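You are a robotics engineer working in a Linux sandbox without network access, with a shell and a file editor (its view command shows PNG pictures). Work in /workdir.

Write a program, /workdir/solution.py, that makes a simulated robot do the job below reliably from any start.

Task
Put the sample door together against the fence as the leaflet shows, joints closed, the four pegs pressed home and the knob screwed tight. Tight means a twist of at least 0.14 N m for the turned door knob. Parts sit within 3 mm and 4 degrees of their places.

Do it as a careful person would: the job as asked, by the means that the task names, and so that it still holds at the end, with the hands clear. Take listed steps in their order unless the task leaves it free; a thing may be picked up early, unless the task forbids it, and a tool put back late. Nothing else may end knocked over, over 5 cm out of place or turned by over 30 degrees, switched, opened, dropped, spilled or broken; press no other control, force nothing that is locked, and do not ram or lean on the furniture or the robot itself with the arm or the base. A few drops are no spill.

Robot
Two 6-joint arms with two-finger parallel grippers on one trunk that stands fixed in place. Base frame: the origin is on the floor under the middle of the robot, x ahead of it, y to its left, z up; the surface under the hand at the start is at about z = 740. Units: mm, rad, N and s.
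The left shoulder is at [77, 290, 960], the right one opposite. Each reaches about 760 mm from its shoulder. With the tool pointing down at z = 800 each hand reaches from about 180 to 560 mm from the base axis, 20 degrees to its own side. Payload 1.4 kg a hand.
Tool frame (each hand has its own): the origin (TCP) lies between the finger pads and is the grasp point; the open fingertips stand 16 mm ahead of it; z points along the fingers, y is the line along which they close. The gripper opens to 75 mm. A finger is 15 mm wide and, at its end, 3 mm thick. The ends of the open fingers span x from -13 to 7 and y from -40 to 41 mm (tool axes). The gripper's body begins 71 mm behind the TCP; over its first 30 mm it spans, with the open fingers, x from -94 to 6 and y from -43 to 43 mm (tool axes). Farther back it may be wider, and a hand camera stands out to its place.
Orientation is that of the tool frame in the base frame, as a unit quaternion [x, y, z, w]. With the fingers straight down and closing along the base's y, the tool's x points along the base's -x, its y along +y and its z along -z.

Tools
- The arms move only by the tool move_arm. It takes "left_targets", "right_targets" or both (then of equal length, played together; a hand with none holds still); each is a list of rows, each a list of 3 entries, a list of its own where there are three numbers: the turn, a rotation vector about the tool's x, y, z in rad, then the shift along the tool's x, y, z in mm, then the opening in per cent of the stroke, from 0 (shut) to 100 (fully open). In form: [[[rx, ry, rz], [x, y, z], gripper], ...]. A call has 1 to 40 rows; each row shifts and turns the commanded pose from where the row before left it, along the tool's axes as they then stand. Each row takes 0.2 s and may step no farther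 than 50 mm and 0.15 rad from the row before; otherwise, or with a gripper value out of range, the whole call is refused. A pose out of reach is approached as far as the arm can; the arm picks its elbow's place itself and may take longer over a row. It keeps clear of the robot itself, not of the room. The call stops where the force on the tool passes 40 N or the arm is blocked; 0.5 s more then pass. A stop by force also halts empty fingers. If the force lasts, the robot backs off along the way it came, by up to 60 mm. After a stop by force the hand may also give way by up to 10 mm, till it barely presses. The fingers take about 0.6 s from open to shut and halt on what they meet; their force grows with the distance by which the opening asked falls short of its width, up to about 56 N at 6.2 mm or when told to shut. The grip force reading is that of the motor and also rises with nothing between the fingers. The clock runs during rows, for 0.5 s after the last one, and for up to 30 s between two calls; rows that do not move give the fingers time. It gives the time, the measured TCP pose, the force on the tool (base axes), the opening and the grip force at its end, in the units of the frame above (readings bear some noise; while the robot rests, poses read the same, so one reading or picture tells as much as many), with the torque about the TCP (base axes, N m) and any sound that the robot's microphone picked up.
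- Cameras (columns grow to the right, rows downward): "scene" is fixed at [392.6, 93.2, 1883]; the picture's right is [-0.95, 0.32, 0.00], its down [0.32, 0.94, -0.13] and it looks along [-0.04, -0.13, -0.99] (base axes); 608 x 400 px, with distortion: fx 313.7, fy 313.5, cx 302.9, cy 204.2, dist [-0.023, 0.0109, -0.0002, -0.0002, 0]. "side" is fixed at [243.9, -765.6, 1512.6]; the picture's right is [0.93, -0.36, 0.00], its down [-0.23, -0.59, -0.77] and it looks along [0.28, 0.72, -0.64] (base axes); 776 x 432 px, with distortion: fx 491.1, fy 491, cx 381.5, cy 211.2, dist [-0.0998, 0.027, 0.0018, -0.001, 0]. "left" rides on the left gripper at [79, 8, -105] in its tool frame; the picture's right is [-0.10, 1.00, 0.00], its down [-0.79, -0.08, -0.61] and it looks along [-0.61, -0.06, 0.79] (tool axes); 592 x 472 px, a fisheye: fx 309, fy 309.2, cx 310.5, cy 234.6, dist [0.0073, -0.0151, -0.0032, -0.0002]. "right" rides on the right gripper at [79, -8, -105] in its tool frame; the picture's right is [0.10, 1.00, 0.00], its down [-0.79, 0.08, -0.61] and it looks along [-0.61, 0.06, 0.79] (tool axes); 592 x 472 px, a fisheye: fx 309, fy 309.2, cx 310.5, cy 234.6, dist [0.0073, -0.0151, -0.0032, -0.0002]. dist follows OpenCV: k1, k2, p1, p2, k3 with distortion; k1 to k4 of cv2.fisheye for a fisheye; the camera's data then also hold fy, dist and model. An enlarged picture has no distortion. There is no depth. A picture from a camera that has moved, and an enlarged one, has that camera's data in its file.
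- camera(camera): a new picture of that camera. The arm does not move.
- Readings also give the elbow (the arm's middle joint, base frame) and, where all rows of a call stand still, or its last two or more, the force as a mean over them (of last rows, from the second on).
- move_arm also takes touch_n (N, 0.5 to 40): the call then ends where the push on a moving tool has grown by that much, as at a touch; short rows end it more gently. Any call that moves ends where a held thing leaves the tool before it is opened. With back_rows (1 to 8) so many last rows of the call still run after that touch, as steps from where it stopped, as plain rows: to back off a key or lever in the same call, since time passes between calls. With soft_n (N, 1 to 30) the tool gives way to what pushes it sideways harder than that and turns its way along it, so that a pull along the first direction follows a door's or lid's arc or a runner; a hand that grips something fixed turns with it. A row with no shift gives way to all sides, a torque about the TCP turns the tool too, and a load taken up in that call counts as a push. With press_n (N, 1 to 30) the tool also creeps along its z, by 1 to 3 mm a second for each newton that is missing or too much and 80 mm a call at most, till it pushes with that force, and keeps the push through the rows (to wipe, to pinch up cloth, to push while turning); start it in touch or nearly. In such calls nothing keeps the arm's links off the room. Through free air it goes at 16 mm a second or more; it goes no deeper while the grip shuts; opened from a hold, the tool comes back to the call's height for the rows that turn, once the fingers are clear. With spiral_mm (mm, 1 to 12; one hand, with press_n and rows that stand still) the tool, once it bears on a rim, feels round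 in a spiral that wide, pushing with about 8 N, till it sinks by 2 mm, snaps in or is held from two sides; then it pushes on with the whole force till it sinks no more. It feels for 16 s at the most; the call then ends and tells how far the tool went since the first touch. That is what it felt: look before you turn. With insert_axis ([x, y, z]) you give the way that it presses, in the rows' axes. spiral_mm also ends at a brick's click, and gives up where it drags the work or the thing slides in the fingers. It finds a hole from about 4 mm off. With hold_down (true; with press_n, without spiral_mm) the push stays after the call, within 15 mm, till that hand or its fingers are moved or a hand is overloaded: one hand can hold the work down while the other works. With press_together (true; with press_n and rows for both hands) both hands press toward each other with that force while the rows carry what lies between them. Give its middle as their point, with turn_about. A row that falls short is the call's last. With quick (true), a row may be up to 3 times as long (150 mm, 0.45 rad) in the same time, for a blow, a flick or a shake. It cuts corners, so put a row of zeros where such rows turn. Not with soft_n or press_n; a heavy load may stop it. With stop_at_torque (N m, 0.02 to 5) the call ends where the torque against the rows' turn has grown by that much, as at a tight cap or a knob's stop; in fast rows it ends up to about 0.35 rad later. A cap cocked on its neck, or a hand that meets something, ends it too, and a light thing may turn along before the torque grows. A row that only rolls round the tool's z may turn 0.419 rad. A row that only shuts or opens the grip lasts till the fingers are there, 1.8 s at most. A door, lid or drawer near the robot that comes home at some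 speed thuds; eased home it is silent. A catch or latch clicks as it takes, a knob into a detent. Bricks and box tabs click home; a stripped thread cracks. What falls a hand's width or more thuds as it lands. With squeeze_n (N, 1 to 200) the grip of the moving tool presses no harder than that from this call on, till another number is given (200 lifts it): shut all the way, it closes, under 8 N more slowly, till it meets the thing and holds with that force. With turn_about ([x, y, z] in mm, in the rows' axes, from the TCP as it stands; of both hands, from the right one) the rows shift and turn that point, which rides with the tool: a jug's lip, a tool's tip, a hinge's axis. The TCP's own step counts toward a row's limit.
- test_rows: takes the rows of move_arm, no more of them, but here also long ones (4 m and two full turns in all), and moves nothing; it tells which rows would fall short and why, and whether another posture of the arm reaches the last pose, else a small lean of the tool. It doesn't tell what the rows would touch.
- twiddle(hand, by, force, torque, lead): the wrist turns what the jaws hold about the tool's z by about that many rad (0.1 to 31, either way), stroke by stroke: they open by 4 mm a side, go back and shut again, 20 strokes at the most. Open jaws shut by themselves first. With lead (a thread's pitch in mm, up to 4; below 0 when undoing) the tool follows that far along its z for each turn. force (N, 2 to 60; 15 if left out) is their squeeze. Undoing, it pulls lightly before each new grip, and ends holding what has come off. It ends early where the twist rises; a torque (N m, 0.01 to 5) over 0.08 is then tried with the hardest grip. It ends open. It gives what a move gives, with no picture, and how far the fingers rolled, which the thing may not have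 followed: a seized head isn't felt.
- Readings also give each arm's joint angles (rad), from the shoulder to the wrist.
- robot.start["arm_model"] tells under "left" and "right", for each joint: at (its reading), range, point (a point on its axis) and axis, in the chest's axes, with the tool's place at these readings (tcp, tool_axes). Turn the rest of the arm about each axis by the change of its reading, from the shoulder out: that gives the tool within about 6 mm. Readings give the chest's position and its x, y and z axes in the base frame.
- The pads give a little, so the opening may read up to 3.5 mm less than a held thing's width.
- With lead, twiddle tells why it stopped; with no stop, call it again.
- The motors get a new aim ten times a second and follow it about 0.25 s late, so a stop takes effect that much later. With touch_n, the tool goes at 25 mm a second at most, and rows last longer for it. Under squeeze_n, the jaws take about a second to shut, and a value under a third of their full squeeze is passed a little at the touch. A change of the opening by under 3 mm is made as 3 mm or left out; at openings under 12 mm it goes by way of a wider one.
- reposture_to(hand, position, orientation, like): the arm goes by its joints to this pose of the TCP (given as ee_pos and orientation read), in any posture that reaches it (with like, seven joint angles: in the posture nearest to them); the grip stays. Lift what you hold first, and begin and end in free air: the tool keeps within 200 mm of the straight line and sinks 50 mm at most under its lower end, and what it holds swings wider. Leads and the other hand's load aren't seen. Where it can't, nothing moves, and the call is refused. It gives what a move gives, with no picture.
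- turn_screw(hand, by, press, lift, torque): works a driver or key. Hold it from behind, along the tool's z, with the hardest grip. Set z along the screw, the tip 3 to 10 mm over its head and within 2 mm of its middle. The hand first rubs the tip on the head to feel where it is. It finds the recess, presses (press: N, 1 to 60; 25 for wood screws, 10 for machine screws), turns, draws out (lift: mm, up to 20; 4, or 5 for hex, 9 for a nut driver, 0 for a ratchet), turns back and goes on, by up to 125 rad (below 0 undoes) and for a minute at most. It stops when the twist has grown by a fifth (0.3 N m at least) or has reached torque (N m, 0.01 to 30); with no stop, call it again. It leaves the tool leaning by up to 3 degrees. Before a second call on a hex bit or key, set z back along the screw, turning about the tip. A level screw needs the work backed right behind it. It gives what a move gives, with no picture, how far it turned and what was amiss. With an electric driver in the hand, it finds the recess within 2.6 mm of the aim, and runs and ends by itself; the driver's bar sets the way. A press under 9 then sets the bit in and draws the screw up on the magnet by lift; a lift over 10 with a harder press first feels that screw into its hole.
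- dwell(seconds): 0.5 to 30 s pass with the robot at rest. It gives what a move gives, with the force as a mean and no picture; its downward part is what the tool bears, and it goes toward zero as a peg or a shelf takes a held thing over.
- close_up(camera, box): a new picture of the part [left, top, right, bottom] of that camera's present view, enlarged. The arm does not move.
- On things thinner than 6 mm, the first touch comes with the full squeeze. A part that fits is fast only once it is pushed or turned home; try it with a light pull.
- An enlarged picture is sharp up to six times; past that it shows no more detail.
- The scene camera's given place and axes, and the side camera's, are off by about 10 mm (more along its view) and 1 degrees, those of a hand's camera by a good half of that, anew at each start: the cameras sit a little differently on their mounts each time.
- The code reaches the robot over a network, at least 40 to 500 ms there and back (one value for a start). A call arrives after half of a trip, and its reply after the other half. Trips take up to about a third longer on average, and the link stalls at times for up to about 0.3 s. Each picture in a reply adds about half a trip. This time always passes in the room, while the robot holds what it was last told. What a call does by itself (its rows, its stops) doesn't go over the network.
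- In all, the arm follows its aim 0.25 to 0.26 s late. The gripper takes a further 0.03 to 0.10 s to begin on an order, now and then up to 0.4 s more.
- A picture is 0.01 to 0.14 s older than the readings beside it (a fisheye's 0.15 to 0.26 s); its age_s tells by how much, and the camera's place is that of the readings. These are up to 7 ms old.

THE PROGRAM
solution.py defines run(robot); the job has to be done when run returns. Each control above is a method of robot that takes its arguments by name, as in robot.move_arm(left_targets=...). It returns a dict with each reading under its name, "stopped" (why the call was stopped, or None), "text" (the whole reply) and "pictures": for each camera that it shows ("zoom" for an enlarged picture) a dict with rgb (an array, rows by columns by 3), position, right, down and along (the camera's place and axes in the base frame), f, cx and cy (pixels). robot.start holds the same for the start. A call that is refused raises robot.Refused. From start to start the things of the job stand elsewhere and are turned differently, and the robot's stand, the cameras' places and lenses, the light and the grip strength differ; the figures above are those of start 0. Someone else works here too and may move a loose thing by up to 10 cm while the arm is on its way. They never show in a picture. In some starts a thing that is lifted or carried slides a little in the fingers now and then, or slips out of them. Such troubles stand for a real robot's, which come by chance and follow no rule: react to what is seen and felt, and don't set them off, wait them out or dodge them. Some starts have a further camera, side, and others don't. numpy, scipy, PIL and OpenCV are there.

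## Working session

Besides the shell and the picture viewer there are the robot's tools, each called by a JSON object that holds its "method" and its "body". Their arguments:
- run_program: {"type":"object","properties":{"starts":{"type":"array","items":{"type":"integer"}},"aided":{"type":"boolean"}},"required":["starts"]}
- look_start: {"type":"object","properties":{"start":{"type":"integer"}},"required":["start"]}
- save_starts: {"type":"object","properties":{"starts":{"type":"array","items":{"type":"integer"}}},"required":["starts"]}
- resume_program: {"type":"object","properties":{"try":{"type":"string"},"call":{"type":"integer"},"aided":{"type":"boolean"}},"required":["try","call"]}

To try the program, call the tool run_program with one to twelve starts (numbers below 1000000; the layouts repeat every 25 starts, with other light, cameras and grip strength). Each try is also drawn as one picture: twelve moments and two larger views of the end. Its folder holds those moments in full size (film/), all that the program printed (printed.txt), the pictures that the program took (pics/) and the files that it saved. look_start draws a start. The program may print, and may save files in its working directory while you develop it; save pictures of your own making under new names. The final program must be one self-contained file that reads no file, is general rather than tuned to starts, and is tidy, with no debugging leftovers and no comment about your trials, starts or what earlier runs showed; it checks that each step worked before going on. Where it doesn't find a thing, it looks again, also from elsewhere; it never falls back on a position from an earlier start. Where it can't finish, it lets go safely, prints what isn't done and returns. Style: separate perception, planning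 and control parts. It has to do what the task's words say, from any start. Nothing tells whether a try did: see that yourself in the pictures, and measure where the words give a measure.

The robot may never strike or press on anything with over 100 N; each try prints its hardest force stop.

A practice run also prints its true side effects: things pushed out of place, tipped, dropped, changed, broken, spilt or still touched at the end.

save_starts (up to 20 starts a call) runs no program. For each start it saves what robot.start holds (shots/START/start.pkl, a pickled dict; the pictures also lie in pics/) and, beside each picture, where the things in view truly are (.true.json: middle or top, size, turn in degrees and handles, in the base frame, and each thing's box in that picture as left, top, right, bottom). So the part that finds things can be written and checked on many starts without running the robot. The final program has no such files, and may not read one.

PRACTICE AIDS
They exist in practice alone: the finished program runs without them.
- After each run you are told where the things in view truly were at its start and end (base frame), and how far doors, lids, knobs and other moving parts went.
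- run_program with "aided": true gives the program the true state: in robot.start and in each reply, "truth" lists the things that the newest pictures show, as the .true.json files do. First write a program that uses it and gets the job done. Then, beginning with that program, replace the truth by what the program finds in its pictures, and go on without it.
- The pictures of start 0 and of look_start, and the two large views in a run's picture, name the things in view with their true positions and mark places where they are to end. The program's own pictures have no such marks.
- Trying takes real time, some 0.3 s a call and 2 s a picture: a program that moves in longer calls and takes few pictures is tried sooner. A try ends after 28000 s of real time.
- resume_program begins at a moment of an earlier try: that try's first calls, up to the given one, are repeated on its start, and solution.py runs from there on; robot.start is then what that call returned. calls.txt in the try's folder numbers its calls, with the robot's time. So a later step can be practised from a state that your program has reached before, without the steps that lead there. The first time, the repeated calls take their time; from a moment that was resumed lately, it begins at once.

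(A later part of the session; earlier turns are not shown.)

```bash
cd /workdir && cat src/35_search.py src/38_bench.py
```

```text
# ----------------------------------------------------------------------------
# Perception: finding things
# ----------------------------------------------------------------------------

LOOSE_PARTS = {"grooved stile": 1, "tongued stile": 1, "rail": 2, "board": 4, "knob": 1, "peg": 4}
SEARCH_HALF = KIT_HALF + (130, 150)
FOUND = 0.4
FIXED_CAMERA = np.diag(spread(0.01, 0.001) ** 2)


def level_doubt(shift, turn_deg):
    """The doubt of a thing that is known to stand squarely on something level."""
    return spread(shift, turn_deg, 0.05, 0.03)


def ground(bodies, points):
    """The height of whatever lies highest at these places."""
    sky = np.array([0, 0, 5e4])
    rays = unit(points.reshape(-1, 3) * (1, 1, 0) - sky)
    reach = cast(bodies, sky, rays)[0]
    return np.maximum(sky[2] + reach * rays[:, 2], -KIT_HEIGHT).reshape(points.shape[:-1])


def resting(kind, x, y, yaw, bodies):
    """How a thing with its middle over (x, y) would lie on the kit, the table and these bodies."""
    shape = SHAPES[kind]
    if kind not in FLAT_PARTS:
        height = float(ground(bodies, np.array([x, y, 0.0])))
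        return Body(kind, flat(x, y, yaw, height), level_doubt(3, 0.01))
    sole = shape.corners[shape.corners[:, 2] < 0.1]
    xs, ys = (np.linspace(low, high, int((high - low) / 6) + 2) for low, high in zip(sole.min(0)[:2], sole.max(0)[:2]))
    sole = np.array(box(xs, ys, (0,))) - (0, 0, THICKNESS / 2)
    rolls, pitches = np.radians(np.arange(-39, 40, 3)), np.radians(np.arange(-12, 12.1, 1.5))
    leans = [(a, b, 0) for a in rolls for b in pitches] if len(xs) > len(ys) else [(b, a, 0) for a in rolls for b in pitches]
    turns = rotation((0, 0, yaw)) @ rotation(leans)
    points = np.einsum("kij,nj->kni", turns, sole) + (x, y, 0)
    heights = (ground(bodies, points) - points[..., 2]).max(axis=1)
    best = np.argmin(heights + np.linalg.norm(leans, axis=1))
    place = pose((x, y, heights[best]), turns[best]) @ pose((0, 0, -THICKNESS / 2))
    near_edge = abs(np.max(np.abs((x, y)) - KIT_HALF)) < 6
    sure = lean_of(place) < 0.01 and not near_edge
    return Body(kind, place, level_doubt(3, 2) if sure else spread(4, 3, 4, 9))


def plan_view(views, bodies, material, height, cell):
    """A map from above of where the views show a material that none of the bodies accounts for."""
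    xs, ys = (np.arange(-half, half, cell) for half in SEARCH_HALF)
    points = np.stack(np.meshgrid(xs, ys, [height], indexing="ij"), axis=-1).reshape(-1, 3)
    total, count = np.zeros(len(points)), np.full(len(points), 1e-6)
    for view in views:
        pixels = view.pixels(points)
        shown = np.flatnonzero(view.shows(pixels))
        belief = sample(view.belief[material], pixels[shown])
        likely = belief > 0.1
        eye = view.pose[:3, 3]
        met = cast(bodies + view.riders, eye, unit(points[shown[likely]] - eye))[2]
        belief[likely] *= ~np.isin(met, (material, BLACK))
        total[shown] += belief
        count[shown] += 1
    return (total / count).reshape(len(xs), len(ys)).astype(np.float32)


def stencil(shape, place, cell, border):
    """Weights that take the mean over a shape's outline from above, less the mean of a border round it."""
    half = int((np.linalg.norm(shape.high - shape.low) / 2 + border) / cell) + 2
    inside = np.zeros((2 * half + 1,) * 2, np.uint8)
    for solid in shape.solids:
        corners = (carry(place, solid.corners)[:, 1::-1] / cell + half) * 16
        cv2.fillConvexPoly(inside, cv2.convexHull(corners.round().astype(np.int32)), 1, shift=4)
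    away = cv2.distanceTransform(1 - inside, cv2.DIST_L2, 3) * cell
    rim = (away > 0.3 * border) & (away <= border)
    return (inside / inside.sum() - rim / rim.sum()).astype(np.float32)


def peaks(chart, cell, shape, lying, yaws, border, count):
    """The best places (score, x, y, yaw) for a shape on a map."""
    scores = np.array([cv2.filter2D(chart, -1, stencil(shape, flat(0, 0, yaw) @ lying, cell, border),
                                    borderType=cv2.BORDER_CONSTANT) for yaw in yaws])
    best = scores.max(axis=0)
    found = []
    for _ in range(count):
        i, j = np.unravel_index(best.argmax(), best.shape)
        found.append((best[i, j], i * cell - SEARCH_HALF[0], j * cell - SEARCH_HALF[1], yaws[scores[:, i, j].argmax()]))
        cv2.circle(best, (int(j), int(i)), int(25 / cell), -1.0, -1)
    return found


def find_kit(picture, guess):
    """A view of the kit from a fixed camera, found from a guess of the kit's pose in the base frame."""
    kit = Body("kit", np.eye(4))
    view = View(picture, inverse(guess) @ stated_pose(picture), np.diag(spread(20, 1.0) ** 2))
    view.balance([kit])
    chart = sum(plan_view([view], [], material, 0, 5) for material in (FELT, PINE, CEDAR))
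    score, x, y, yaw = peaks(chart, 5, kit.shape, np.eye(4), np.radians(np.arange(-20, 21, 2)), 25, 1)[0]
    view.move(inverse(flat(x, y, yaw)) @ view.pose)
    view.balance([kit])
    view.covariance = about_origin(view.pose, np.diag(spread(6, 1.0, 12, 1.0) ** 2))
    Fit(view, [kit], [kit], {}, (5, 4, 3, 2))
    return view if score > 0.3 else None


def about_origin(place, covariance):
    """The covariance of a pose that rides on a frame with the given covariance."""
    lever = np.vstack([motion(place[None, :3, 3], np.zeros(3))[0], np.eye(6)[3:]])
    return lever @ covariance @ lever.T + FIXED_CAMERA


def examine(view, bodies, body):
    """Fit one body to a view whose camera is known. Tells how well it fits, from 0 to 1."""
    covariance, view.covariance = view.covariance, FIXED_CAMERA
    everything = bodies + view.riders + [body] * (body not in bodies)
    prior = body.pose
    place_body(view, everything, body)
    fit = Fit(view, everything, [body], {body: prior}, (4, 3, 2))
    view.covariance = covariance
    return fit.shares[body] * math.sqrt(standing_out(view, everything, body) or 0.0)


def clearest(views, point):
    return min(views, key=lambda view: np.max(np.abs(view.pixels(point) / view.size - 0.5)))


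def reversed_body(body):
    """A flat part turned end for end in its place."""
    return Body(body.kind, body.pose @ flat(0, 0, math.pi), body.doubt)


def guesses(views, bodies, kind, count):
    """Poses in which a missing thing may lie, by the outline of its colour."""
    shape = SHAPES[kind]
    material = shape.solids[0].material
    yaws = np.radians(np.arange(0, 180, 5))
    if kind in FLAT_PARTS:
        chart = plan_view(views, bodies, material, THICKNESS - 4, 2.5)
        for score, x, y, yaw in peaks(chart, 2.5, shape, np.eye(4), yaws, 12, count):
            if score > 0.25:
                options = [resting(kind, x, y, yaw, bodies[:1])]
                if any(overlap(options[0], other) for other in bodies[1:]):
                    options.append(resting(kind, x, y, yaw, bodies))
                yield options + [reversed_body(option) for option in options]
        return
    chart = plan_view(views, bodies, material, shape.high[0], 1.5)
    lying = pose((0, 0, shape.high[0]), rotation((0, math.pi / 2, 0))) @ pose(-shape.middle)
    for score, x, y, yaw in peaks(chart, 1.5, shape, lying, yaws[::3], 8, count):
        if score > 0.2:
            eye = clearest(views, np.array([x, y, 0])).pose[:3, 3]
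            foot = eye + (np.array([x, y, shape.high[0]]) - eye) * (eye[2] - shape.middle[2]) / (eye[2] - shape.high[0])
            upright = resting(kind, foot[0], foot[1], 0, bodies)
            height = float(ground(bodies, np.array([x, y, 0.0])))
            yield [upright] + [Body(kind, flat(x, y, yaw + turn, height) @ lying, spread(2.5, 8))
                               for turn in (0, math.pi)]


def overlap(body, other):
    """Whether two bodies claim the same room."""
    if np.linalg.norm(body.middle - other.middle) < 6:
        return True
    core = body.middle + 0.6 * (carry(body.pose, body.shape.points) - body.middle)
    return depth_in(other, core).max() > 2


def search(views, bodies, kind, missing):
    """Find up to so many things of a kind that the bodies don't account for."""
    rated = []
    for options in guesses(views, bodies, kind, missing + 2):
        view = clearest(views, options[0].middle)
        rated.append(max(((examine(view, bodies, body), body) for body in options), key=lambda pair: pair[0]))
    found = []
    for score, body in sorted(rated, key=lambda pair: -pair[0]):
        if score > FOUND and not any(overlap(body, other) for other in found):
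            found.append(body)
    return found[:missing]

# ----------------------------------------------------------------------------
# Perception: keeping track of the bench
# ----------------------------------------------------------------------------

LIKELY_KIT = flat(485, -30, 0, TABLE_HEIGHT + KIT_HEIGHT)
LEAST_DOUBT = level_doubt(0.3, 0.12)
STILL_THERE = 0.28


class Trouble(Exception):
    """A step didn't work out."""


def is_level(body):
    return body.doubt[3] < 0.01


def is_upright(place):
    return lean_of(place) < 0.4


def trued(place):
    """A round thing's pose. If it lies, it is rolled about its own axis till its x points down."""
    if is_upright(place) or place[2, 2] < -0.9:
        return place
    across = unit(np.cross((0, 0, 1), place[:3, 2]))
    return pose(place[:3, 3], np.stack([np.cross(across, place[:3, 2]), across, place[:3, 2]], axis=1))


class Bench:
    """Where the kit and its parts are, as the cameras have shown them."""

    def __init__(self, robot):
        self.robot = robot
        self.kit = Body("kit", np.eye(4))
        self.parts = []
        self.built_in = set()
        self.ties = {}
        self.frame = LIKELY_KIT
        self.felt = {}
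        self.stale = True

    @property
    def bodies(self):
        return [self.kit] + self.parts

    def others(self, *parts):
        return [body for body in self.bodies if body not in parts]

    def of_kind(self, kind):
        return [part for part in self.parts if part.kind == kind]

    def missing(self, kind):
        return LOOSE_PARTS[kind] - len(self.of_kind(kind))

    def tie(self, part, host, place):
        """A part that sits fast on another is no longer judged by itself: it goes where its host goes."""
        self.built_in.add(part)
        self.ties[part] = host, inverse(host.pose) @ place
        self.move_tied()

    def move_tied(self):
        for part, (host, place) in self.ties.items():
            part.pose = host.pose @ place

    def unsettle(self):
        """After a push, any part of the door may have moved a little."""
        for part in self.parts:
            if abs(part.middle[1]) < 140:
                part.doubt = np.maximum(part.doubt, level_doubt(1.2, 1))

    def overview(self):
        """Enlarged views of the kit and the table round it from the scene camera."""
        picture = self.robot.camera(camera="scene")["pictures"]["scene"]
        whole = find_kit(picture, self.frame)
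        if whole is None:
            raise Trouble("the kit board doesn't show in the scene camera")
        self.frame = stated_pose(picture) @ inverse(whole.pose)
        views = []
        for y in (-310, 0, 310):
            corners = whole.pixels(np.array(box((-230, 190), (y - 190, y + 190), (0,)), float))
            limits = np.r_[np.maximum(corners.min(axis=0), 0), np.minimum(corners.max(axis=0), whole.size - 1)]
            picture = self.robot.close_up(camera="scene", box=[int(limit) for limit in limits])["pictures"]["zoom"]
            place = inverse(self.frame) @ stated_pose(picture)
            view = View(picture, place, about_origin(place, np.diag(spread(2, 0.2, 4, 0.3) ** 2)))
            view.balance([self.kit], whole.felt)
            Fit(view, self.bodies, [self.kit], {}, (5, 4, 3, 2))
            views.append(view)
        return views

    def survey(self):
        """With both hands empty and out of the way, check the known parts and find the missing ones."""
        views = self.overview()
        known, self.parts, unsure = self.parts, [], []
        holder = [Body("peg", flat(x, HOLDER_Y, 0, PEG_FOOT), level_doubt(0.5, 0.01)) for x in HOLDER_XS]
        for part in known or [Body("grooved stile", flat(FENCE_X - 19, 0), level_doubt(2, 1))] + holder:
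            view, rest = clearest(views, part.middle), [self.kit] + [other for other in known if other is not part]
            seen = Body(part.kind, part.pose, np.maximum(part.doubt, level_doubt(1.5, 1)))
            if part not in self.ties and examine(view, rest, seen) > STILL_THERE:
                if np.linalg.norm(seen.middle - part.middle) > 2:
                    part.pose, part.doubt = seen.pose, seen.doubt
                self.parts.append(part)
            elif part in self.built_in:
                self.parts.append(part)
            elif (standing_out(view, rest + [part], part) or 0) > 0.4:
                unsure.append(part)
        self.move_tied()
        self.find_missing(views)
        for part in unsure:
            if self.missing(part.kind) and not any(overlap(part, other) for other in self.parts):
                self.parts.append(part)
        self.stale = False

    def find_missing(self, views):
        for kind in LOOSE_PARTS:
            if self.missing(kind):
                self.parts += search(views, self.bodies, kind, self.missing(kind))

    def hand_view(self, arm):
        """A picture from a hand, set where the arm's calibration has it."""
        picture = arm.picture()
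        if arm.mount is None:
            rough = View(picture, arm.tool @ arm.stated_mount, None)
            rough.balance(self.bodies + hand_bodies(arm.tool, arm.opening))
            arm.mount = fit_mount(picture, arm.stated_mount, np.diag(spread(6, 0.4) ** 2), arm.opening, rough.felt)[0].pose
        camera, covariance = arm.calibration.expect(arm.joints, arm.play, arm.mount)
        view = View(picture, camera, covariance, hand_bodies(arm.tool, arm.opening))
        if arm.held:
            arm.held.pose = arm.tool @ arm.hold
            view.riders.append(arm.held)
        view.balance(self.bodies + view.riders, self.felt.get(arm.side))
        return view

    def align(self, view, unsure):
        """Fit a hand's camera, and the parts, to its picture."""
        bodies = self.bodies + view.riders
        wanted = [body for body in bodies if body.kind not in ("fingers", "palm") and body not in self.ties]
        priors = {item: item.pose for item in [view] + wanted}
        ahead = carry(view.pose, [[0, 0, 150]])
        if pixel_doubt(view, ahead, view.pose[:3, 3], view.covariance) > 5:
            place_camera(view, bodies)
            view.balance(bodies, view.felt)
            priors.update({rider: rider.pose for rider in view.riders})
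        for body in unsure:
            place_body(view, bodies, body)
        return Fit(view, bodies, wanted, priors)

    def look(self, arm, *unsure):
        """Look through a hand's camera. This corrects the arm's calibration, the parts in view and the one held."""
        view = self.hand_view(arm)
        unsure = [*unsure, arm.held] if arm.held else unsure
        before = {body: body.pose for body in self.parts + view.riders}
        expected, covariance = view.pose, view.covariance
        for widening in (1, 3, 8):
            view.covariance = covariance * widening ** 2
            fit = self.align(view, unsure)
            if fit.share > 0.4:
                break
            view.pose = expected
            for body, place in before.items():
                body.pose = place
        else:
            raise Trouble(f"the kit doesn't show as expected in the {arm.side} camera")
        arm.calibration.learn(view.pose, fit.covariance)
        self.felt[arm.side] = view.felt
        if arm.held:
            if arm.held.kind in ROUND_PARTS and arm.held.doubt[2] > 1:
                eye, distance = view.pose[:3, 3], np.linalg.norm((arm.hold - arm.mount)[:3, 3])
                arm.held.pose = pose(eye + distance * unit(arm.held.pose[:3, 3] - eye), arm.held.pose[:3, :3])
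            arm.hold = inverse(view.pose @ inverse(arm.mount)) @ arm.held.pose
        for part in (part for part in self.parts if part not in self.ties):
            if fit.counts[part] > 100 and fit.shares[part] < 0.4:
                self.follow(view, part, fit.shares[part])
            elif fit.shares[part] > 0.3 and is_level(part):
                part.doubt = np.maximum(fit.doubts[part], LEAST_DOUBT)
        self.move_tied()
        return view, fit

    def follow(self, view, part, share):
        """Look near by for a part that fits badly where it was."""
        seen = Body(part.kind, part.pose, np.maximum(part.doubt, level_doubt(6, 3)))
        score = examine(view, self.others(part), seen)
        if score > max(FOUND, share + 0.1):
            part.pose, part.doubt = seen.pose, np.maximum(part.doubt, level_doubt(1, 0.5))
        elif share < 0.2:
            self.stale = True

    def inspect(self, arm, part):
        """Look at a part before touching it: is it there, and which way round?"""
        part.doubt = np.maximum(part.doubt, level_doubt(2, 1.5))
        view, _ = self.look(arm, part)
        options = [Body(part.kind, part.pose, np.maximum(part.doubt, level_doubt(2, 1.5)))]
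        if part.kind in FLAT_PARTS:
            options.append(reversed_body(options[0]))
        scores = [examine(view, self.others(part), option) for option in options]
        if max(scores) < STILL_THERE:
            raise Trouble(f"the {part.kind} isn't where it was")
        if scores[-1] > scores[0]:
            part.pose = options[-1].pose
        if part.kind in ROUND_PARTS:
            part.pose = trued(part.pose)
```

```bash
cd /workdir && cat src/40_planning.py
```

```text
# ----------------------------------------------------------------------------
# Planning: grips
# ----------------------------------------------------------------------------

DOWN = np.diag([-1.0, 1.0, -1.0])
FINGERTIP = 16.0
STROKE = 75.0
TRAVEL_HEIGHT = 50.0
FINGER_ROOM = 8.0
JOINT_ROOM = 0.06
TURNING_TILT = 11
HAND_CORNERS = np.array(box((-94, 6), both(43), (-71, -101)) + box((60, 100), both(30), (-90, -125)), float)


def pointing(x, y, z, yaw, tilt):
    """A tool pose with the fingertips over (x, y) and z above the ground, swung forward by tilt."""
    turn = rotation((0, 0, yaw)) @ rotation((0, -tilt, 0)) @ DOWN
    return pose((x, y, z + 6.5 * abs(math.sin(tilt))), turn) @ pose((0, 0, -FINGERTIP))


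def raised(place, height):
    return shifted(place, z=height)


def facing(place, yaw):
    """A level pose at the same point."""
    return flat(*place[:2, 3], yaw, place[2, 3])


def levelled(place):
    """A flat part's pose, tipped level about its middle."""
    middle = carry(place, (0, 0, THICKNESS / 2))
    return flat(*middle[:2], yaw_of(place), middle[2] - THICKNESS / 2)


def clamped(kind, hold):
    """How a part lies in the hand once the pads have shut on it: square to them and midway between."""
    if kind in FLAT_PARTS:
        axis = hold[:3, np.abs(hold[1, :2]).argmax()]
        turn = rotation(np.cross(axis * np.sign(axis[1]), (0, 1, 0)))
    else:
        turn = rotation(np.cross(hold[:3, 2], unit(hold[:3, 2] * (1, 0, 1))))
    middle = SHAPES[kind].middle
    return pose(carry(hold, middle) * (1, 0, 1), turn @ hold[:3, :3]) @ pose(-middle)


class Grip:
    """A way to hold or push a part: the tool's pose in the part's frame, the opening to come with and a cost."""

    def __init__(self, tool, width, cost, room=FINGER_ROOM):
        self.tool = tool
        self.width = width
        self.opening = width + 2 * room
        self.cost = cost


@functools.lru_cache(maxsize=None)
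def flat_grips(kind, offsets=(0, -25, 25, -50, 50), tilts=(0, 10, 20, 30, 40), height=3, room=FINGER_ROOM):
    """Grips across a flat part, along its length and with the hand leaning along it."""
    shape = SHAPES[kind]
    size = shape.high - shape.low
    along = 0.0 if size[0] > size[1] else math.pi / 2
    return [Grip(flat(*shape.middle[:2], yaw) @ pointing(offset + 7 * math.tan(tilt), 0, height, 0, tilt),
                 size[:2].min(), (offset / 45) ** 2 + 2 * (tilt - 0.1) ** 2 + (height - 3 + FINGER_ROOM - room) / 3, room)
            for yaw, offset, tilt in itertools.product((along, along + math.pi), offsets, np.radians(tilts))]


def awkward_grips(part):
    """Shallow and narrow grips for a flat part that is hemmed in, rolled with it if it leans."""
    tipped = inverse(levelled(part.pose)) @ part.pose
    grips = []
    for share in (0,) if is_level(part) else (0, 0.5, 1):
        for height, room in itertools.product((3, 6, 9), (8, 5, 3.5)):
            for grip in flat_grips(part.kind, (0, -35, 35, -65, 65), (0, 20, 35), height, room):
                tool = blend(pose((0, 0, 9)), tipped @ pose((0, 0, 9)), share) @ pose((0, 0, -9)) @ grip.tool
                section = carry(inverse(tool) @ tipped, part.shape.points)
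                section = section[np.abs(section[:, 0]) < 12]
                across = section[section[:, 2] < FINGERTIP - 2, 1]
                if len(across) and np.ptp(across) > np.ptp(section[:, 1]) - 6:
                    centred = tool @ pose((0, (section[:, 1].max() + section[:, 1].min()) / 2, 0))
                    grips.append(Grip(centred, np.ptp(section[:, 1]), grip.cost + 2 * lean_of(tipped) * (1 - share), room))
    return grips


@functools.lru_cache(maxsize=None)
def round_grips(kind, tilts):
    """Grips on the top of a peg, which leave its foot free to enter a hole, or round the head of the knob."""
    grips = []
    for yaw, tilt in itertools.product(np.radians((0, -30, 30, -60, 60, -90, 90)), np.radians(tilts)):
        if kind == "peg":
            tool, width = pointing(2.3 - 6.1 * math.cos(tilt), 0, 21, 0, tilt), 8
        else:
            tool, width = pointing(8.5 * math.sin(tilt), 0, 20.5 - 8.5 * math.cos(tilt) - 6.5 * math.sin(tilt), 0, tilt), 31
        grips.append(Grip(flat(0, 0, yaw) @ tool, width, yaw ** 2 + tilt ** 2))
    return grips


def usual_grips(kind):
    return flat_grips(kind) if kind in FLAT_PARTS else round_grips(kind, (0, TURNING_TILT, 20, 28, 35))


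@functools.lru_cache(maxsize=None)
def pushers(kind, side, along=0):
    """Ways to set the fingers against a flat part's +x or -x side: nearly shut on a rail's tenon, else wide open."""
    part = Body(kind, np.eye(4))
    aside, opening, tilts = (1, 12.0, (28, 35, 42)) if kind == "rail" else (along, STROKE, (15, 20, 25, 32, 40))
    grips = []
    for yaw, tilt in itertools.product((0, math.pi), np.radians(tilts)):
        tool = pointing(side * (part.shape.high[0] + 30), aside, 4.5, yaw, tilt)
        fingers = carry(tool, finger_shape(opening).points)
        fingers = fingers[fingers[:, 2] < THICKNESS]
        way = next(way for way in np.arange(0, 60, 0.25) if depth_in(part, fingers - (side * way, 0, 0)).max() > 0)
        grips.append(Grip(shifted(tool, x=-side * way), opening, 3 * (tilt - 0.55) ** 2, room=0))
    return grips


@functools.lru_cache(maxsize=None)
def tenon_grips(side):
    """Ways to take the tenon at a rail's +x or -x end between the fingertips."""
    return [Grip(pointing(side * 91, 1, 4, math.pi * (side > 0), tilt), 24, 3 * (tilt - 0.45) ** 2, room=13)
            for tilt in np.radians((20, 27, 35))]


# ----------------------------------------------------------------------------
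# Planning: which hand, which grip and by way of where
# ----------------------------------------------------------------------------

LANE = Body("lane", np.eye(4), shape=Shape([Solid(box((-165, FENCE_X), both(142), (-20, 40)), UNKNOWN)], step=500))


def room(points, bodies):
    """At least how far points lie from all these bodies."""
    centre = points.mean(axis=0)
    reach = np.linalg.norm(points - centre, axis=1).max() + 15
    near = [body for body in bodies
            if np.linalg.norm(body.middle - centre) < reach + np.linalg.norm(body.shape.high - body.shape.low) / 2]
    return min([15.0, points[:, 2].min() + KIT_HEIGHT] + [-depth_in(body, points).max() for body in near])


def outline_of(kind, place):
    """Points round a part, at a height where they meet the other things on the mat."""
    return carry(place, SHAPES[kind].points[::5] * (1, 1, 0) + (0, 0, 13.5))


def hand_fits(tool, opening, bodies):
    fingers = carry(tool, finger_shape(float(round(opening))).points[::3])
    return room(fingers, bodies) > 1.5 and room(carry(tool, HAND_CORNERS), bodies) > 10


def grip_frame(arm, kind, place):
    """The frame that a part's grips are given in: level for a flat part, facing the arm for a round one that stands."""
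    if kind in FLAT_PARTS:
        return levelled(place)
    return facing(place, arm.calibration.bearing(place)) if is_upright(place) else place


def strain(arm, kind, grips, places):
    """For each grip and place, a cost that grows as the joints near their ends, there or above it."""
    tools = np.array([grip_frame(arm, kind, place) for place in places]) @ np.array([grip.tool for grip in grips])[:, None]
    high = tools.copy()
    high[..., 2, 3] += TRAVEL_HEIGHT
    margins = arm.calibration.margins(np.array([tools, high]).reshape(-1, 4, 4)).reshape(2, *tools.shape[:2]).min(axis=0)
    costs = np.where(margins > JOINT_ROOM, 0.1 / np.maximum(margins, JOINT_ROOM) ** 1.3, np.inf)
    return costs + np.array([[grip.cost] for grip in grips]) + 0.4 * arm.parked


class Planner:
    """Chooses hands, grips and places for what the bench shows."""

    def __init__(self, arms, bench):
        self.arms = arms
        self.bench = bench

    def way(self, part, grips, places, arms=None):
        """The arm and grip that serve best at all these poses of a part, with room for the fingers; None if none does."""
        bodies = self.bench.others(part)
        rated = [(cost, arm, grip) for arm in (arms or self.arms) if grips
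                 for cost, grip in zip(strain(arm, part.kind, grips, places).max(axis=1), grips) if cost < np.inf]
        for _, arm, grip in sorted(rated, key=lambda option: option[0]):
            if all(hand_fits(grip_frame(arm, part.kind, place) @ grip.tool, grip.opening, bodies) for place in places):
                return arm, grip
        return None

    def sweep(self, arm, knob, tool):
        """The headings between which a hand can turn a knob: its left and right ends."""
        yaws = arm.calibration.bearing(knob) + np.radians(np.arange(-130, 131, 5))
        margins = arm.calibration.margins(np.array([facing(knob, yaw) @ tool for yaw in yaws]))
        runs = [list(run) for good, run in itertools.groupby(range(len(yaws)), lambda i: margins[i] > 0.12) if good]
        longest = max(runs, key=len, default=[0])
        return yaws[longest[-1]], yaws[longest[0]]

    def free_places(self, part, aside):
        """Poses in which a part lies well on the mat with room all round it; aside means out of the door's way."""
        bodies = self.bench.others(part) + [LANE] * aside
        yaws = np.radians((0, 90, 180, 270) if part.kind in FLAT_PARTS else (0,))
        places = []
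        for x, y, yaw in itertools.product(range(-120, 101, 20), range(-390, 391, 30), yaws):
            points = outline_of(part.kind, flat(x, y, yaw))
            if np.all(np.abs(points[:, :2]) < KIT_HALF - 4) and room(points, bodies) > 13:
                places.append(flat(x, y, yaw))
        return places

    def leg(self, kind, arms, grips, ends, places):
        """For each place, the least cost of carrying a part between it and the ends in one grip."""
        costs = [np.full(len(places), np.inf)]
        for arm in arms:
            at_ends = strain(arm, kind, grips, ends).max(axis=1) if ends else np.zeros(len(grips))
            best = [index for index in np.argsort(at_ends)[:12] if at_ends[index] < np.inf]
            if best:
                costs += list(np.maximum(strain(arm, kind, [grips[index] for index in best], places), at_ends[best, None]))
        return np.min(costs, axis=0)

    def stopover(self, part, goal, aside, holder=None):
        """Where to set a part down so that it can go on to its goal: the arm, the grip and the place; None if nowhere."""
        if holder:
            arms, grips, starts = [holder], [Grip(inverse(holder.hold), holder.opening, 0)], []
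        else:
            arms, grips, starts = self.arms, usual_grips(part.kind), [part.pose]
        places = self.free_places(part, aside)
        if not places:
            return None
        total = self.leg(part.kind, arms, grips, starts, places)
        total += np.minimum(self.leg(part.kind, self.arms, goal.grips, goal.places, places), 50)
        total += [sum(np.linalg.norm(gap(place, end)[:3]) for end in (part.pose, *goal.places[:1])) / 600 for place in places]
        for index in np.argsort(total)[:15]:
            way = self.way(part, grips, [*starts, places[index]], arms) if total[index] < np.inf else None
            if way:
                return *way, places[index]
        return None

    def fetch(self, part, goal, aside=False):
        """How to pick a part up: the arm, the grip and whether that grip serves at the goal; None if it can't be done."""
        if is_level(part):
            way = None if aside else self.way(part, goal.grips, [part.pose, *goal.places])
            if way:
                return *way, True
            way = self.stopover(part, goal, aside)
            if way:
                return *way[:2], False
        way = self.way(part, awkward_grips(part) if part.kind in FLAT_PARTS else [], [part.pose])
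        return way and (*way, False)

    def drag(self, part, goal):
        """Where to draw a board or stile that lies out of reach: its side to draw by and the place; None if nowhere."""
        side = 1 if part.pose[0, 0] > 0 else -1
        best = None
        for distance in range(20, 141, 20):
            place = part.pose @ flat(-side * distance, 0)
            points = outline_of(part.kind, place)
            if room(points, self.bench.others(part)) < 6 or points[:, 0].min() < -KIT_HALF[0]:
                break
            if self.way(part, flat_grips(part.kind), [place]):
                best = side, place
                if self.way(part, flat_grips(part.kind, tilts=(0, 10, 20, 30)), [shifted(place, x=20), *goal.places]):
                    break
        return best


# ----------------------------------------------------------------------------
# Planning: the door
# ----------------------------------------------------------------------------

class Goal:
    """The poses in which a part has to be held, and the grips that will do for that."""

    def __init__(self, places, grips):
        self.places = places
        self.grips = grips


class Slot:
    """Where a flat part belongs. It is set down at the entry and pushed along x; at the mouth it meets the frame."""

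    def __init__(self, name, kind, place, entry, mouth):
        self.name = name
        self.kind = kind
        self.place = place
        self.entry = shifted(place, x=entry - place[0, 3])
        self.mouth = mouth
        self.rear = -1 if place[0, 0] > 0 else 1
        self.goal = Goal([self.entry], flat_grips(kind))

    def lacking(self, part):
        """How far a part is short of its place."""
        return self.place[0, 3] - part.pose[0, 3]

    def has_on_track(self, part):
        off = gap(self.place, part.pose)
        return (part.kind == self.kind and is_level(part) and np.all(np.abs(off[1:]) < spread(10, 8, 3)[1:])
                and self.entry[0, 3] - 15 < part.pose[0, 3] < self.place[0, 3] + 6)


SLOTS = [Slot("the grooved stile", "grooved stile", flat(112, 0), 76, 84),
         Slot("the right rail", "rail", flat(21, -111), -11, -3),
         Slot("the left rail", "rail", flat(21, 111, math.pi), -11, -3),
         *(Slot(f"board {number + 1}", "board", flat(75 - 36 * number, 0), -103, -62) for number in range(4)),
         Slot("the tongued stile", "tongued stile", flat(-70, 0), -112, -97)]
GROOVED, RAILS, BOARDS, TONGUED = SLOTS[0], SLOTS[1:3], SLOTS[3:7], SLOTS[7]
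HOLES = [(slot, side) for slot in (GROOVED, TONGUED) for side in both(1)]


class Door:
    """Tells from the bench how far the door has got."""

    def __init__(self, bench):
        self.bench = bench
        self.pegged = None

    def filled(self):
        """The part in each slot, or on its way in, up to the first empty slot."""
        if self.pegged:
            return self.pegged
        parts = {}
        for slot in SLOTS:
            found = [part for part in self.bench.parts if slot.has_on_track(part) and part not in parts.values()]
            if not found:
                break
            parts[slot] = min(found, key=slot.lacking)
        return parts

    def loose(self):
        filled = self.filled()
        placed = [*filled.values(), *self.bench.built_in]
        if TONGUED in filled:
            placed += [self.standing_at("peg", self.hole(slot, side, filled[slot])) for slot, side in HOLES]
            placed.append(self.standing_at("knob", self.stud(filled[TONGUED])))
        return [part for part in self.bench.parts if part not in placed]

    def strays(self):
        """Loose parts that are in the door's way, or that lean on another part. The highest come first."""
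        def leaning(part):
            others = self.bench.others(part, self.bench.kit)
            return not is_level(part) and room(carry(part.pose, part.shape.points), others) < 2 < part.middle[2] - 9
        found = [part for part in self.loose() if leaning(part) or depth_in(LANE, carry(part.pose, part.shape.points)).max() > 0]
        return sorted(found, key=lambda part: -part.middle[2])

    def tenon(self, slot, part, end):
        """The middle of the tip of a rail's front (1) or rear (-1) tenon."""
        return carry(part.pose, (-end * slot.rear * 99, 1, THICKNESS / 2))

    def middle_line(self, slot):
        """The y along which a slot's part has to come in."""
        parts = self.filled()
        if slot in RAILS and GROOVED in parts:
            return slot.place[1, 3] + parts[GROOVED].pose[1, 3]
        if slot is not GROOVED and all(rail in parts for rail in RAILS):
            return np.mean([self.tenon(rail, parts[rail], -1)[1] for rail in RAILS])
        return slot.place[1, 3]

    def entry(self, slot):
        return shifted(slot.entry, y=self.middle_line(slot) - slot.entry[1, 3])

    def home(self, slot, part):
        """Where to push a part: to its place, but along its own line as long as it is short of the mouth."""
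        stile = self.filled().get(GROOVED)
        if slot is TONGUED:
            return shifted(slot.place, y=self.middle_line(slot) if part.pose[0, 3] < slot.mouth + 12 else part.pose[1, 3])
        return slot.place if slot is GROOVED or stile is None else shifted(slot.place, y=stile.pose[1, 3])

    def hole(self, slot, side, stile=None):
        """The top of a peg's hole, in a stile that is in its place unless it is given."""
        inset = HOLE_INSET if slot is TONGUED else -HOLE_INSET
        return pose(carry(stile.pose if stile else slot.place, (inset, side * HOLE_Y, THICKNESS)))

    def stud(self, stile=None):
        return pose(carry(stile.pose if stile else TONGUED.place, (0, 0, STUD_TOP)))

    def standing_at(self, kind, place):
        """The peg that stands in a hole, or the knob on the stud; None if there is none."""
        for part in self.bench.of_kind(kind):
            off = part.pose[:3, 3] - place[:3, 3]
            if is_upright(part.pose) and np.linalg.norm(off[:2]) < 6 and off[2] < -2:
                return part
        return None


class Seeker:
    """Where a hole or the stud may truly lie, relative to where it is seen."""

    CAPTURE = 0.85

    def __init__(self):
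        self.spots = np.array(list(itertools.product(np.arange(-3, 3.1, 0.25), repeat=2)))
        self.chances = np.exp(-0.5 * np.square(self.spots / 0.8).sum(axis=1))

    def caught(self, offsets, blur):
        return ndtr((self.CAPTURE - np.linalg.norm(self.spots - offsets[..., None, :], axis=-1)) / blur)

    def best(self):
        return self.spots[np.argmax(self.caught(self.spots, 0.5) @ self.chances)]

    def missed(self, offset):
        self.chances *= 1 - 0.9 * self.caught(offset, 0.25)
```

```bash
cd /workdir && cat src/50_arm.py
```

```text
# ----------------------------------------------------------------------------
# Control: the arms
# ----------------------------------------------------------------------------

JOINTS = [0, 1, 3, 4, 5, 6]
SHOULDER = 1
STIFFNESS = np.array([80.0, 80.0, 80.0, 10.0, 10.0, 10.0]) * 1000
FRICTION_LAG = np.radians([0.5, 1.8, 0.8, 1.0, 0.8, 0.8])
SLIP_NOISE = np.radians([0.1, 0.2, 0.3, 0.2, 0.15, 0.13])
SLIDING = np.radians([0.3, 0.15, 0.15, 0.15, 0.15, 0.15])
PLAY = np.radians(0.25)
WEIGHT_SAG = np.radians([0, 0.2, 0.2, 0.5, 0.5, 0.5])
USUAL_WEIGHTS = np.array([0, 8, 5, 0.6, 0, 0])
POSE_NOISE = spread(0.15, 0.1)
JOINT_NOISE = math.radians(0.03)
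STRAIGHTEST_ELBOW = 0.6
LENS = (79, 0, -105, 1)
BASE_FRONT = 195.0
BASE_TOP = 865.0
TIP = (0, 0, FINGERTIP)
NO_FORCE = np.zeros(3)
FULL_SQUEEZE = 200


class Chain:
    """An arm's kinematics, as the robot states them."""

    def __init__(self, start, side):
        model = start["arm_model"][side]
        chest = pose(start["chest position"], Rotation.from_matrix(np.transpose(start["chest axes"])).as_matrix())
        self.zero = np.array(model["at"])[JOINTS]
        self.low, self.high = np.array(model["range"])[JOINTS].T
        self.low[2] = STRAIGHTEST_ELBOW - 0.1
        self.pivots = carry(chest, np.array(model["point"])[JOINTS])
        self.axes = unit(np.array(model["axis"])[JOINTS]) @ chest[:3, :3].T
        self.screws = np.zeros((6, 4, 4))
        self.screws[:, :3, :3] = np.cross(np.eye(3), self.axes[:, None])
        self.screws[:, :3, 3] = np.cross(self.pivots, self.axes)
        self.tool = chest @ pose(model["tcp"], Rotation.from_matrix(np.transpose(model["tool_axes"])).as_matrix())

    def frames(self, joints):
        """The tool's pose, and each joint's axis and a point on it. Takes one set of joints or many."""
        angles = (joints - self.zero)[..., None, None]
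        steps = np.eye(4) + np.sin(angles) * self.screws + (1 - np.cos(angles)) * (self.screws @ self.screws)
        links = np.stack(list(itertools.accumulate(np.moveaxis(steps, -3, 0), np.matmul)), axis=-3)
        axes, pivots = (np.einsum("...nij,nj->...ni", links[..., :3, :3], items) for items in (self.axes, self.pivots))
        return links[..., -1, :, :] @ self.tool, axes, pivots + links[..., :3, 3]

    def place(self, joints):
        return self.frames(joints)[0]

    def jacobian(self, joints, point=(0, 0, 0)):
        """How a point of the tool shifts, and how the tool turns, with each joint."""
        tool, axes, pivots = self.frames(joints)
        return np.vstack([np.cross(axes, carry(tool, point) - pivots).T, axes.T])

    def guess(self, targets):
        """Joints that head the arm and the hand about the right way for these poses."""
        def bearing(p):
            return np.arctan2(p[..., 1, 3] - self.pivots[0, 1], p[..., 0, 3] - self.pivots[0, 0])
        swing = bearing(targets) - bearing(self.tool)
        turn = targets[..., :3, :3] @ self.tool[:3, :3].T
        yaw = np.arctan2(turn[..., 1, 0] - turn[..., 0, 1], turn[..., 0, 0] + turn[..., 1, 1])
        joints = np.tile(self.zero, (*swing.shape, 1))
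        joints[..., 0] += swing * np.sign(self.axes[0, 2])
        joints[..., 5] = wrap(joints[..., 5] + (yaw - swing) * np.sign(self.axes[5, 2]))
        return joints

    def solve(self, targets, joints):
        """The joints for one pose or many, from nearby ones; NaN where there are none."""
        for _ in range(20):
            tool, axes, pivots = self.frames(joints)
            turn = rotation_vector(targets[..., :3, :3] @ np.swapaxes(tool[..., :3, :3], -1, -2))
            error = np.concatenate([targets[..., :3, 3] - tool[..., :3, 3], 200 * turn], axis=-1)
            missed = np.linalg.norm(error, axis=-1, keepdims=True) > 0.005
            if not missed.any():
                break
            slopes = np.concatenate([np.cross(axes, tool[..., None, :3, 3] - pivots), 200 * axes], axis=-1)
            step = np.linalg.solve(slopes @ np.swapaxes(slopes, -1, -2) + 4 * np.eye(6), slopes @ error[..., None])[..., 0]
            joints = joints + step / np.maximum(1, np.abs(step).max(axis=-1, keepdims=True) / 0.5)
        return np.where(missed, np.nan, joints)

    def margin(self, joints):
        """How far the joints are from their ends, and the hand's camera from the robot's base; below 0 if beyond."""
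        lens = self.place(joints) @ LENS
        clear = np.maximum(lens[..., 0] - BASE_FRONT, lens[..., 2] - BASE_TOP) / 150
        return np.nan_to_num(np.minimum(np.minimum(joints - self.low, self.high - joints).min(axis=-1), clear), nan=-1.0)

    def weights(self, joints):
        """About how the arm's own weight loads each joint (N m)."""
        tool, axes, pivots = self.frames(joints)
        masses = np.array([0, 1.4, 1.0, 0.45, 0.4, 0.8])
        centres = (pivots + np.vstack([pivots[1:], tool[:3, 3]])) / 2
        return np.array([masses[j:] @ np.cross(centres[j:] - pivots[j], (0, 0, -0.00981)) @ axes[j] for j in range(6)])


class Calibration:
    """Where an arm's tool truly is over the kit, learnt from its camera (a Kalman filter).

    The unknowns are the kit's pose, the tool's pose on the wrist, and for each
    joint an offset, its give under weight, its play and a passing error.
    """

    PASSING = np.radians([0.15, 0.1, 0.12, 0.15, 0.15, 0.15])

    def __init__(self, chain, kit):
        self.chain = chain
        self.kit = kit
        self.state = np.zeros(36)
        self.covariance = np.diag(np.concatenate([
            spread(20, 1.5, 2, 0.2), spread(4, 0.7), np.radians(np.full(6, 2.0)),
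            (0.0001, 0.002, 0.002, 0.005, 0.01, 0.001), np.radians([0.25, 0.06, 0.08, 0.08, 0.08, 0.08]),
            self.PASSING]) ** 2)
        self.seen_at = chain.zero

    def kept(self, joints):
        """How much of the passing error is left this far from the last picture."""
        return math.exp(-np.linalg.norm(joints - self.seen_at) / 0.5)

    def factors(self, joints, play):
        return np.hstack([np.eye(6), np.diag(self.chain.weights(joints)), np.diag(play), np.eye(6) * self.kept(joints)])

    def frames(self):
        return nudge(self.kit, self.state[:6]), nudge(np.eye(4), self.state[6:12])

    def tool(self, joints, play):
        kit, wrist = self.frames()
        return inverse(kit) @ self.chain.place(joints + self.factors(joints, play) @ self.state[12:]) @ wrist

    def true_joints(self, targets, near=None):
        kit, wrist = self.frames()
        targets = kit @ targets @ inverse(wrist)
        return self.chain.solve(targets, self.chain.guess(targets) if near is None else near)

    def joints(self, target, near, play):
        """The readings at which the tool truly has a pose; NaN if there are none."""
        true = self.true_joints(target, near)
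        readings = true - self.factors(true, play) @ self.state[12:]
        return true - self.factors(readings, play) @ self.state[12:]

    def margins(self, targets):
        """How far the joints would be from their ends at each of many poses."""
        return self.chain.margin(self.true_joints(targets) - self.state[12:18])

    def bearing(self, place):
        """The yaw in which a place on the kit lies from the shoulder."""
        away = place[:3, 3] - carry(inverse(self.frames()[0]), self.chain.pivots[0])
        return math.atan2(away[1], away[0])

    def expect(self, joints, play, mount):
        """Get ready for a picture from here. Gives the camera's pose and its covariance."""
        kept = self.kept(joints)
        self.state[30:] *= kept
        self.covariance[30:] *= kept
        self.covariance[:, 30:] *= kept
        self.covariance[30:, 30:] += np.diag(self.PASSING ** 2) * (1.2 - kept ** 2)
        self.seen_at = joints
        camera, state = self.tool(joints, play) @ mount, self.state
        self.slopes = np.empty((6, len(state)))
        for index, step in enumerate(1e-5 * np.eye(len(state))):
            self.state = state + step
            self.slopes[:, index] = gap(camera, self.tool(joints, play) @ mount) / 1e-5
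        self.state, self.camera = state, camera
        return camera, self.slopes @ self.covariance @ self.slopes.T

    def learn(self, camera, covariance):
        """Take in what the picture made of the expected camera."""
        expected = self.slopes @ self.covariance @ self.slopes.T
        gain = self.covariance @ self.slopes.T @ np.linalg.inv(expected)
        self.state = self.state + gain @ gap(self.camera, camera)
        self.covariance = self.covariance - gain @ (expected - covariance) @ gain.T


class Lag:
    """By how much each joint stays behind its command (a Kalman filter).

    The unknowns are how far the robot's command lies from where it is thought to be,
    each joint's bias and its lag from friction (both in part from the arm's weight).
    """

    def __init__(self, chain):
        self.chain = chain
        self.state = np.r_[np.zeros(18), FRICTION_LAG, np.zeros(6)]
        self.covariance = np.diag(np.r_[np.zeros(6), np.radians(np.full(6, 0.15)), WEIGHT_SAG, 0.25 * FRICTION_LAG,
                                        WEIGHT_SAG] ** 2)

    def factors(self, joints, direction):
        weights = self.chain.weights(joints)
        return np.hstack([np.eye(6), np.diag(weights), np.diag(direction),
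                          np.diag(direction * (np.abs(weights) - USUAL_WEIGHTS))])

    def lead(self, joints, direction):
        return self.factors(joints, direction * np.ones(6)) @ self.state[6:]

    def twists(self, joints):
        _, axes, pivots = self.chain.frames(joints)
        return np.vstack([np.cross(pivots, axes).T, axes.T])

    def forget_command(self, joints, doubt):
        twists = self.twists(joints) * doubt
        self.covariance[:6] = self.covariance[:, :6] = 0
        self.covariance[:6, :6] = twists @ twists.T

    def learn(self, joints, lag, direction, way):
        """Take in the lag after a move, and give the correction for the commanded pose.

        Direction tells which way each joint slid last (0 if it stuck). A lag
        that is far from the expected one comes from a touch and counts little.
        """
        self.covariance[6:12, 6:12] += np.eye(6) * math.radians(0.02 + 0.1 * min(way, 1.0)) ** 2
        rows = np.hstack([-np.linalg.inv(self.twists(joints)), self.factors(joints, direction)])
        noise = np.diag(np.where(direction != 0, SLIP_NOISE, FRICTION_LAG) ** 2)
        expected, surprise = rows @ self.covariance @ rows.T, lag - rows @ self.state
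        oddness = surprise @ np.linalg.solve(expected + noise, surprise)
        gain = self.covariance @ rows.T @ np.linalg.inv(expected + noise * max(1.0, oddness / 20) ** 2)
        self.state = self.state + gain @ surprise
        self.covariance = self.covariance - gain @ rows @ self.covariance
        correction = pose(self.state[:3].copy(), rotation(self.state[3:6]))
        self.state[:6] = 0
        return correction


class Arm:
    """Moves one hand to true poses over the kit, in spite of soft joints with friction."""

    def __init__(self, robot, side):
        self.robot = robot
        self.side = side
        self.chain = Chain(robot.start, side)
        self.lag = Lag(self.chain)
        self.play = np.zeros(6)
        self.joints = np.array(robot.start[f"{side}_joint angles"])[JOINTS]
        self.read(robot.start)
        self.find_command(SLIP_NOISE)
        self.grip = 100.0
        self.calibration = None
        self.stated_mount = inverse(self.reading) @ stated_pose(robot.start["pictures"][side])
        self.mount = None
        self.held = None
        self.hold = None
        self.parked = False

    def read(self, reply):
        """Take in a reply. The joints' coarse readings are refined by that of the tool's pose."""
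        joints = np.array(reply[f"{self.side}_joint angles"])[JOINTS]
        tool = pose(reply[f"{self.side}_ee_pos"], Rotation.from_quat(reply[f"{self.side}_orientation"]).as_matrix())
        slopes = self.chain.jacobian(joints) / POSE_NOISE[:, None]
        joints += np.linalg.solve(slopes.T @ slopes + np.eye(6) / JOINT_NOISE ** 2,
                                  slopes.T @ (gap(self.chain.place(joints), tool) / POSE_NOISE))
        self.pass_through(joints)
        self.opening = reply[f"{self.side}_gripper_width"]
        self.reading = tool
        self.reply = reply

    def pass_through(self, joints):
        self.play = np.clip(self.play + (joints - self.joints) / PLAY, -1, 1)
        self.joints = joints

    @property
    def tool(self):
        return self.calibration.tool(self.joints, self.play)

    @property
    def is_shut(self):
        return self.opening < 3

    @property
    def load(self):
        """The pose of what the hand holds."""
        return self.tool @ self.hold

    def joints_for(self, target, near=None):
        joints = self.calibration.joints(target, near, self.play)
        if self.chain.margin(joints) < 0:
            raise Trouble(f"the {self.side} arm can't reach {np.round(target[:3, 3])}")
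        return joints

    def slopes(self, point, joints=None):
        """How a point of the tool shifts over the kit, and how the tool turns, with each joint."""
        slopes = self.chain.jacobian(self.joints if joints is None else joints, point)
        return twice(self.calibration.frames()[0][:3, :3].T) @ slopes

    def plunge(self, point):
        """Where a point of the tool goes for each mm of height as the shoulder alone turns."""
        way = self.slopes(point)[:3, SHOULDER]
        return way / way[2]

    def leaning(self, joints, force, point):
        """By how much the joints have to be led so that a point of the tool pushes with a force (and a torque, N mm)."""
        return self.slopes(point, joints)[:len(force)].T @ force / STIFFNESS

    @property
    def twist(self):
        """The torque (N m) against a clockwise turn about the vertical, with the arm's own friction."""
        return self.reply[f"{self.side}_torque"][2]

    def row(self, target):
        """The row that takes the command to a pose, rounded as the robot takes it."""
        step = inverse(self.commanded) @ target
        turn, shift = rotation_vector(step[:3, :3]).round(4), step[:3, 3].round(1)
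        self.commanded = self.commanded @ pose(shift, rotation(turn))
        return [turn.tolist(), shift.tolist(), float(self.grip)]

    def send(self, commands, rest=0, **options):
        """Run through joint commands, one a row, and stand still for some more rows."""
        rows = []
        for command in commands:
            whole = gap(self.commanded, self.chain.place(command))
            count = int(max(np.linalg.norm(whole[:3]) / 40, np.linalg.norm(whole[3:]) / 0.13)) + 1
            rows += [self.row(self.chain.place(joints)) for joints in np.linspace(self.command, command, count + 1)[1:]]
            self.command = command
        rows += [[[0, 0, 0], [0, 0, 0], float(self.grip)]] * rest
        for first in range(0, len(rows), 40):
            self.read(self.robot.move_arm(**{f"{self.side}_targets": rows[first:first + 40]}, **options))
            trouble = self.reply["stopped"] or any("out of reach" in key for key in self.reply)
            if trouble:
                self.find_command(2 * FRICTION_LAG)
                raise Trouble(f"the {self.side} arm stopped short: {self.reply['stopped'] or 'out of reach'}")
            if self.held and self.is_shut:
                raise Trouble(f"the {self.held.kind} has slipped out of the {self.side} hand")

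    def find_command(self, doubt):
        """Where the robot has set the command by itself, take it to lie where the arm is."""
        self.command = self.joints + self.lag.lead(self.joints, 0)
        self.commanded = self.chain.place(self.command)
        self.lag.forget_command(self.joints, doubt)

    def run(self, path, force=None, point=TIP):
        """Follow a path of joint readings. Each joint that is to move is led by its lag, the others rest in the middle.

        A move in touch has a force, with which a point of the tool pushes.
        """
        stops = np.vstack([self.joints, *path])
        directions = np.sign(np.diff(stops, axis=0)) * (np.abs(np.diff(stops, axis=0)) > 1e-5)
        if len(path) > 1:
            path, directions = stops, np.vstack([directions[0], directions])
        self.send([joints + self.lag.lead(joints, direction) + (0 if force is None else self.leaning(joints, force, point))
                   for joints, direction in zip(path, directions)], rest=1)
        moved = (self.joints - np.where(directions[-1] > 0, stops.min(axis=0), stops.max(axis=0))) * directions[-1]
        self.play = np.where(moved > 2 * PLAY, directions[-1], self.play)
        if force is None:
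            slid, way = np.where(moved > SLIDING, directions[-1], 0), float(np.linalg.norm(self.joints - stops[0]))
            self.commanded = self.lag.learn(self.joints, self.command - self.joints, slid, way) @ self.commanded
            self.command = self.chain.solve(self.commanded, self.command)

    def swing(self, target, pace=30.0):
        """Go to a pose with the hand's height and lean kept even: straight with a load, else as the joints like best."""
        start, goal = self.tool, self.joints_for(target)
        count = int(1.3 * max(np.linalg.norm(gap(start, target)[:3]), 300 * np.abs(goal - self.joints).max()) / pace) + 3
        shares = np.arange(1, count + 1) / count
        leans = [pose((0, 0, end[2, 3]), rotation((0, 0, -heading(end))) @ end[:3, :3]) for end in (start, target)]
        path = []
        for share in 0.3 * shares + 0.7 * (3 * shares ** 2 - 2 * shares ** 3):
            plain = self.joints + share * (goal - self.joints)
            tool = self.calibration.tool(plain, self.play)
            over = (blend(start, target, share) if self.held else tool)[:2, 3]
            even = self.calibration.joints(flat(*over, heading(tool)) @ blend(*leans, share), plain, self.play)
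            path.append(even if self.chain.margin(even) > 0 else plain)
        self.run(path)

    def trace(self, targets, force=None, point=TIP):
        path = [self.joints]
        for target in targets:
            path.append(self.joints_for(target, path[-1]))
        self.run(path[1:], force, point)

    def line(self, target, pace=8.0, force=None, point=TIP):
        """Move the tool straight to a pose."""
        start = self.tool
        whole = gap(start, target)
        count = int(max(np.linalg.norm(whole[:3]), 150 * np.linalg.norm(whole[3:])) / pace) + 1
        self.trace([blend(start, target, share) for share in np.arange(1, count + 1) / count], force, point)

    def orbit(self, start, centre, angle, rise=0.0, force=None):
        """From a pose, turn the tool about the vertical through a point and raise it on the way."""
        count = int(abs(angle) / 0.125) + 1
        self.trace([flat(*centre[:2], share * angle, share * rise) @ shifted(start, *-centre[:2])
                    for share in np.arange(1, count + 1) / count], force, carry(inverse(start), centre))

    def dip(self, depth, point):
        """Lower a point of the tool by the shoulder alone. That way is exact, as no other joint slips."""
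        step = np.eye(6)[SHOULDER] * -depth / self.slopes(point)[2, SHOULDER]
        self.run([self.joints + step * share for share in (0.33, 0.67, 1)], NO_FORCE)

    def relax(self):
        self.run([self.joints], NO_FORCE)

    def error(self, target, point=(0, 0, 0)):
        """The step that would bring a point of the tool to where the target has it."""
        return gap(self.tool @ pose(point), target @ pose(point))

    def measure(self, tolerance, point, dipping):
        """Turns an error into shares of the tolerance. Before a dip, what counts sideways is where the dip would end."""
        scale = np.eye(6)
        if dipping:
            scale[:2, 2] = -self.plunge(point)[:2]
        return scale / tolerance[:, None]

    def correction(self, error, measure, point):
        """The joint steps likeliest to bring an error within its tolerance. Each joint that moves adds its slip."""
        slopes, wanted = measure @ self.slopes(point), measure @ error
        options = []
        for chosen in np.array(list(itertools.product((False, True), repeat=6)))[1:]:
            step = np.zeros(6)
            step[chosen] = np.linalg.lstsq(slopes[:, chosen], wanted, rcond=None)[0]
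            left = wanted - slopes @ step
            scatter = np.linalg.norm(slopes * SLIP_NOISE * np.where(chosen, 1, 0.15), axis=1)
            options.append((np.prod(ndtr((1 - left) / scatter) - ndtr((-1 - left) / scatter)), step))
        return max(options, key=lambda option: option[0])[1]

    def is_at(self, target, tolerance, point=(0, 0, 0), dipping=False):
        return np.abs(self.measure(tolerance, point, dipping) @ self.error(target, point)).max() <= 1

    def settle(self, target, tolerance, point=(0, 0, 0), dipping=False, tries=8):
        """Correct the pose till a point of the tool is within the tolerance, which widens a little with each try."""
        for attempt in range(tries):
            if self.is_at(target, tolerance * (1 + 0.08 * attempt), point, dipping):
                return
            step = self.correction(self.error(target, point), self.measure(tolerance, point, dipping), point)
            self.run([self.joints + step])
        error = self.error(target, point)
        if np.linalg.norm(error[:3]) > 5:
            raise Trouble(f"the {self.side} hand is held back by {error[:3].round()} mm")

    def set_opening(self, opening):
        self.grip = float(np.clip(100 * opening / STROKE, 0, 100))
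        self.send([], 2)

    def shut(self, squeeze=FULL_SQUEEZE):
        self.grip = 0.0
        self.send([], 2, squeeze_n=squeeze)

    def picture(self):
        """A picture from the hand's camera, taken at rest."""
        for _ in range(3):
            picture = self.robot.camera(camera=self.side)["pictures"][self.side]
            drift = gap(self.reading, stated_pose(picture) @ inverse(self.stated_mount))
            if np.all(np.abs(drift) < spread(2, 0.6)):
                break
            self.send([], 1)
        return picture
```

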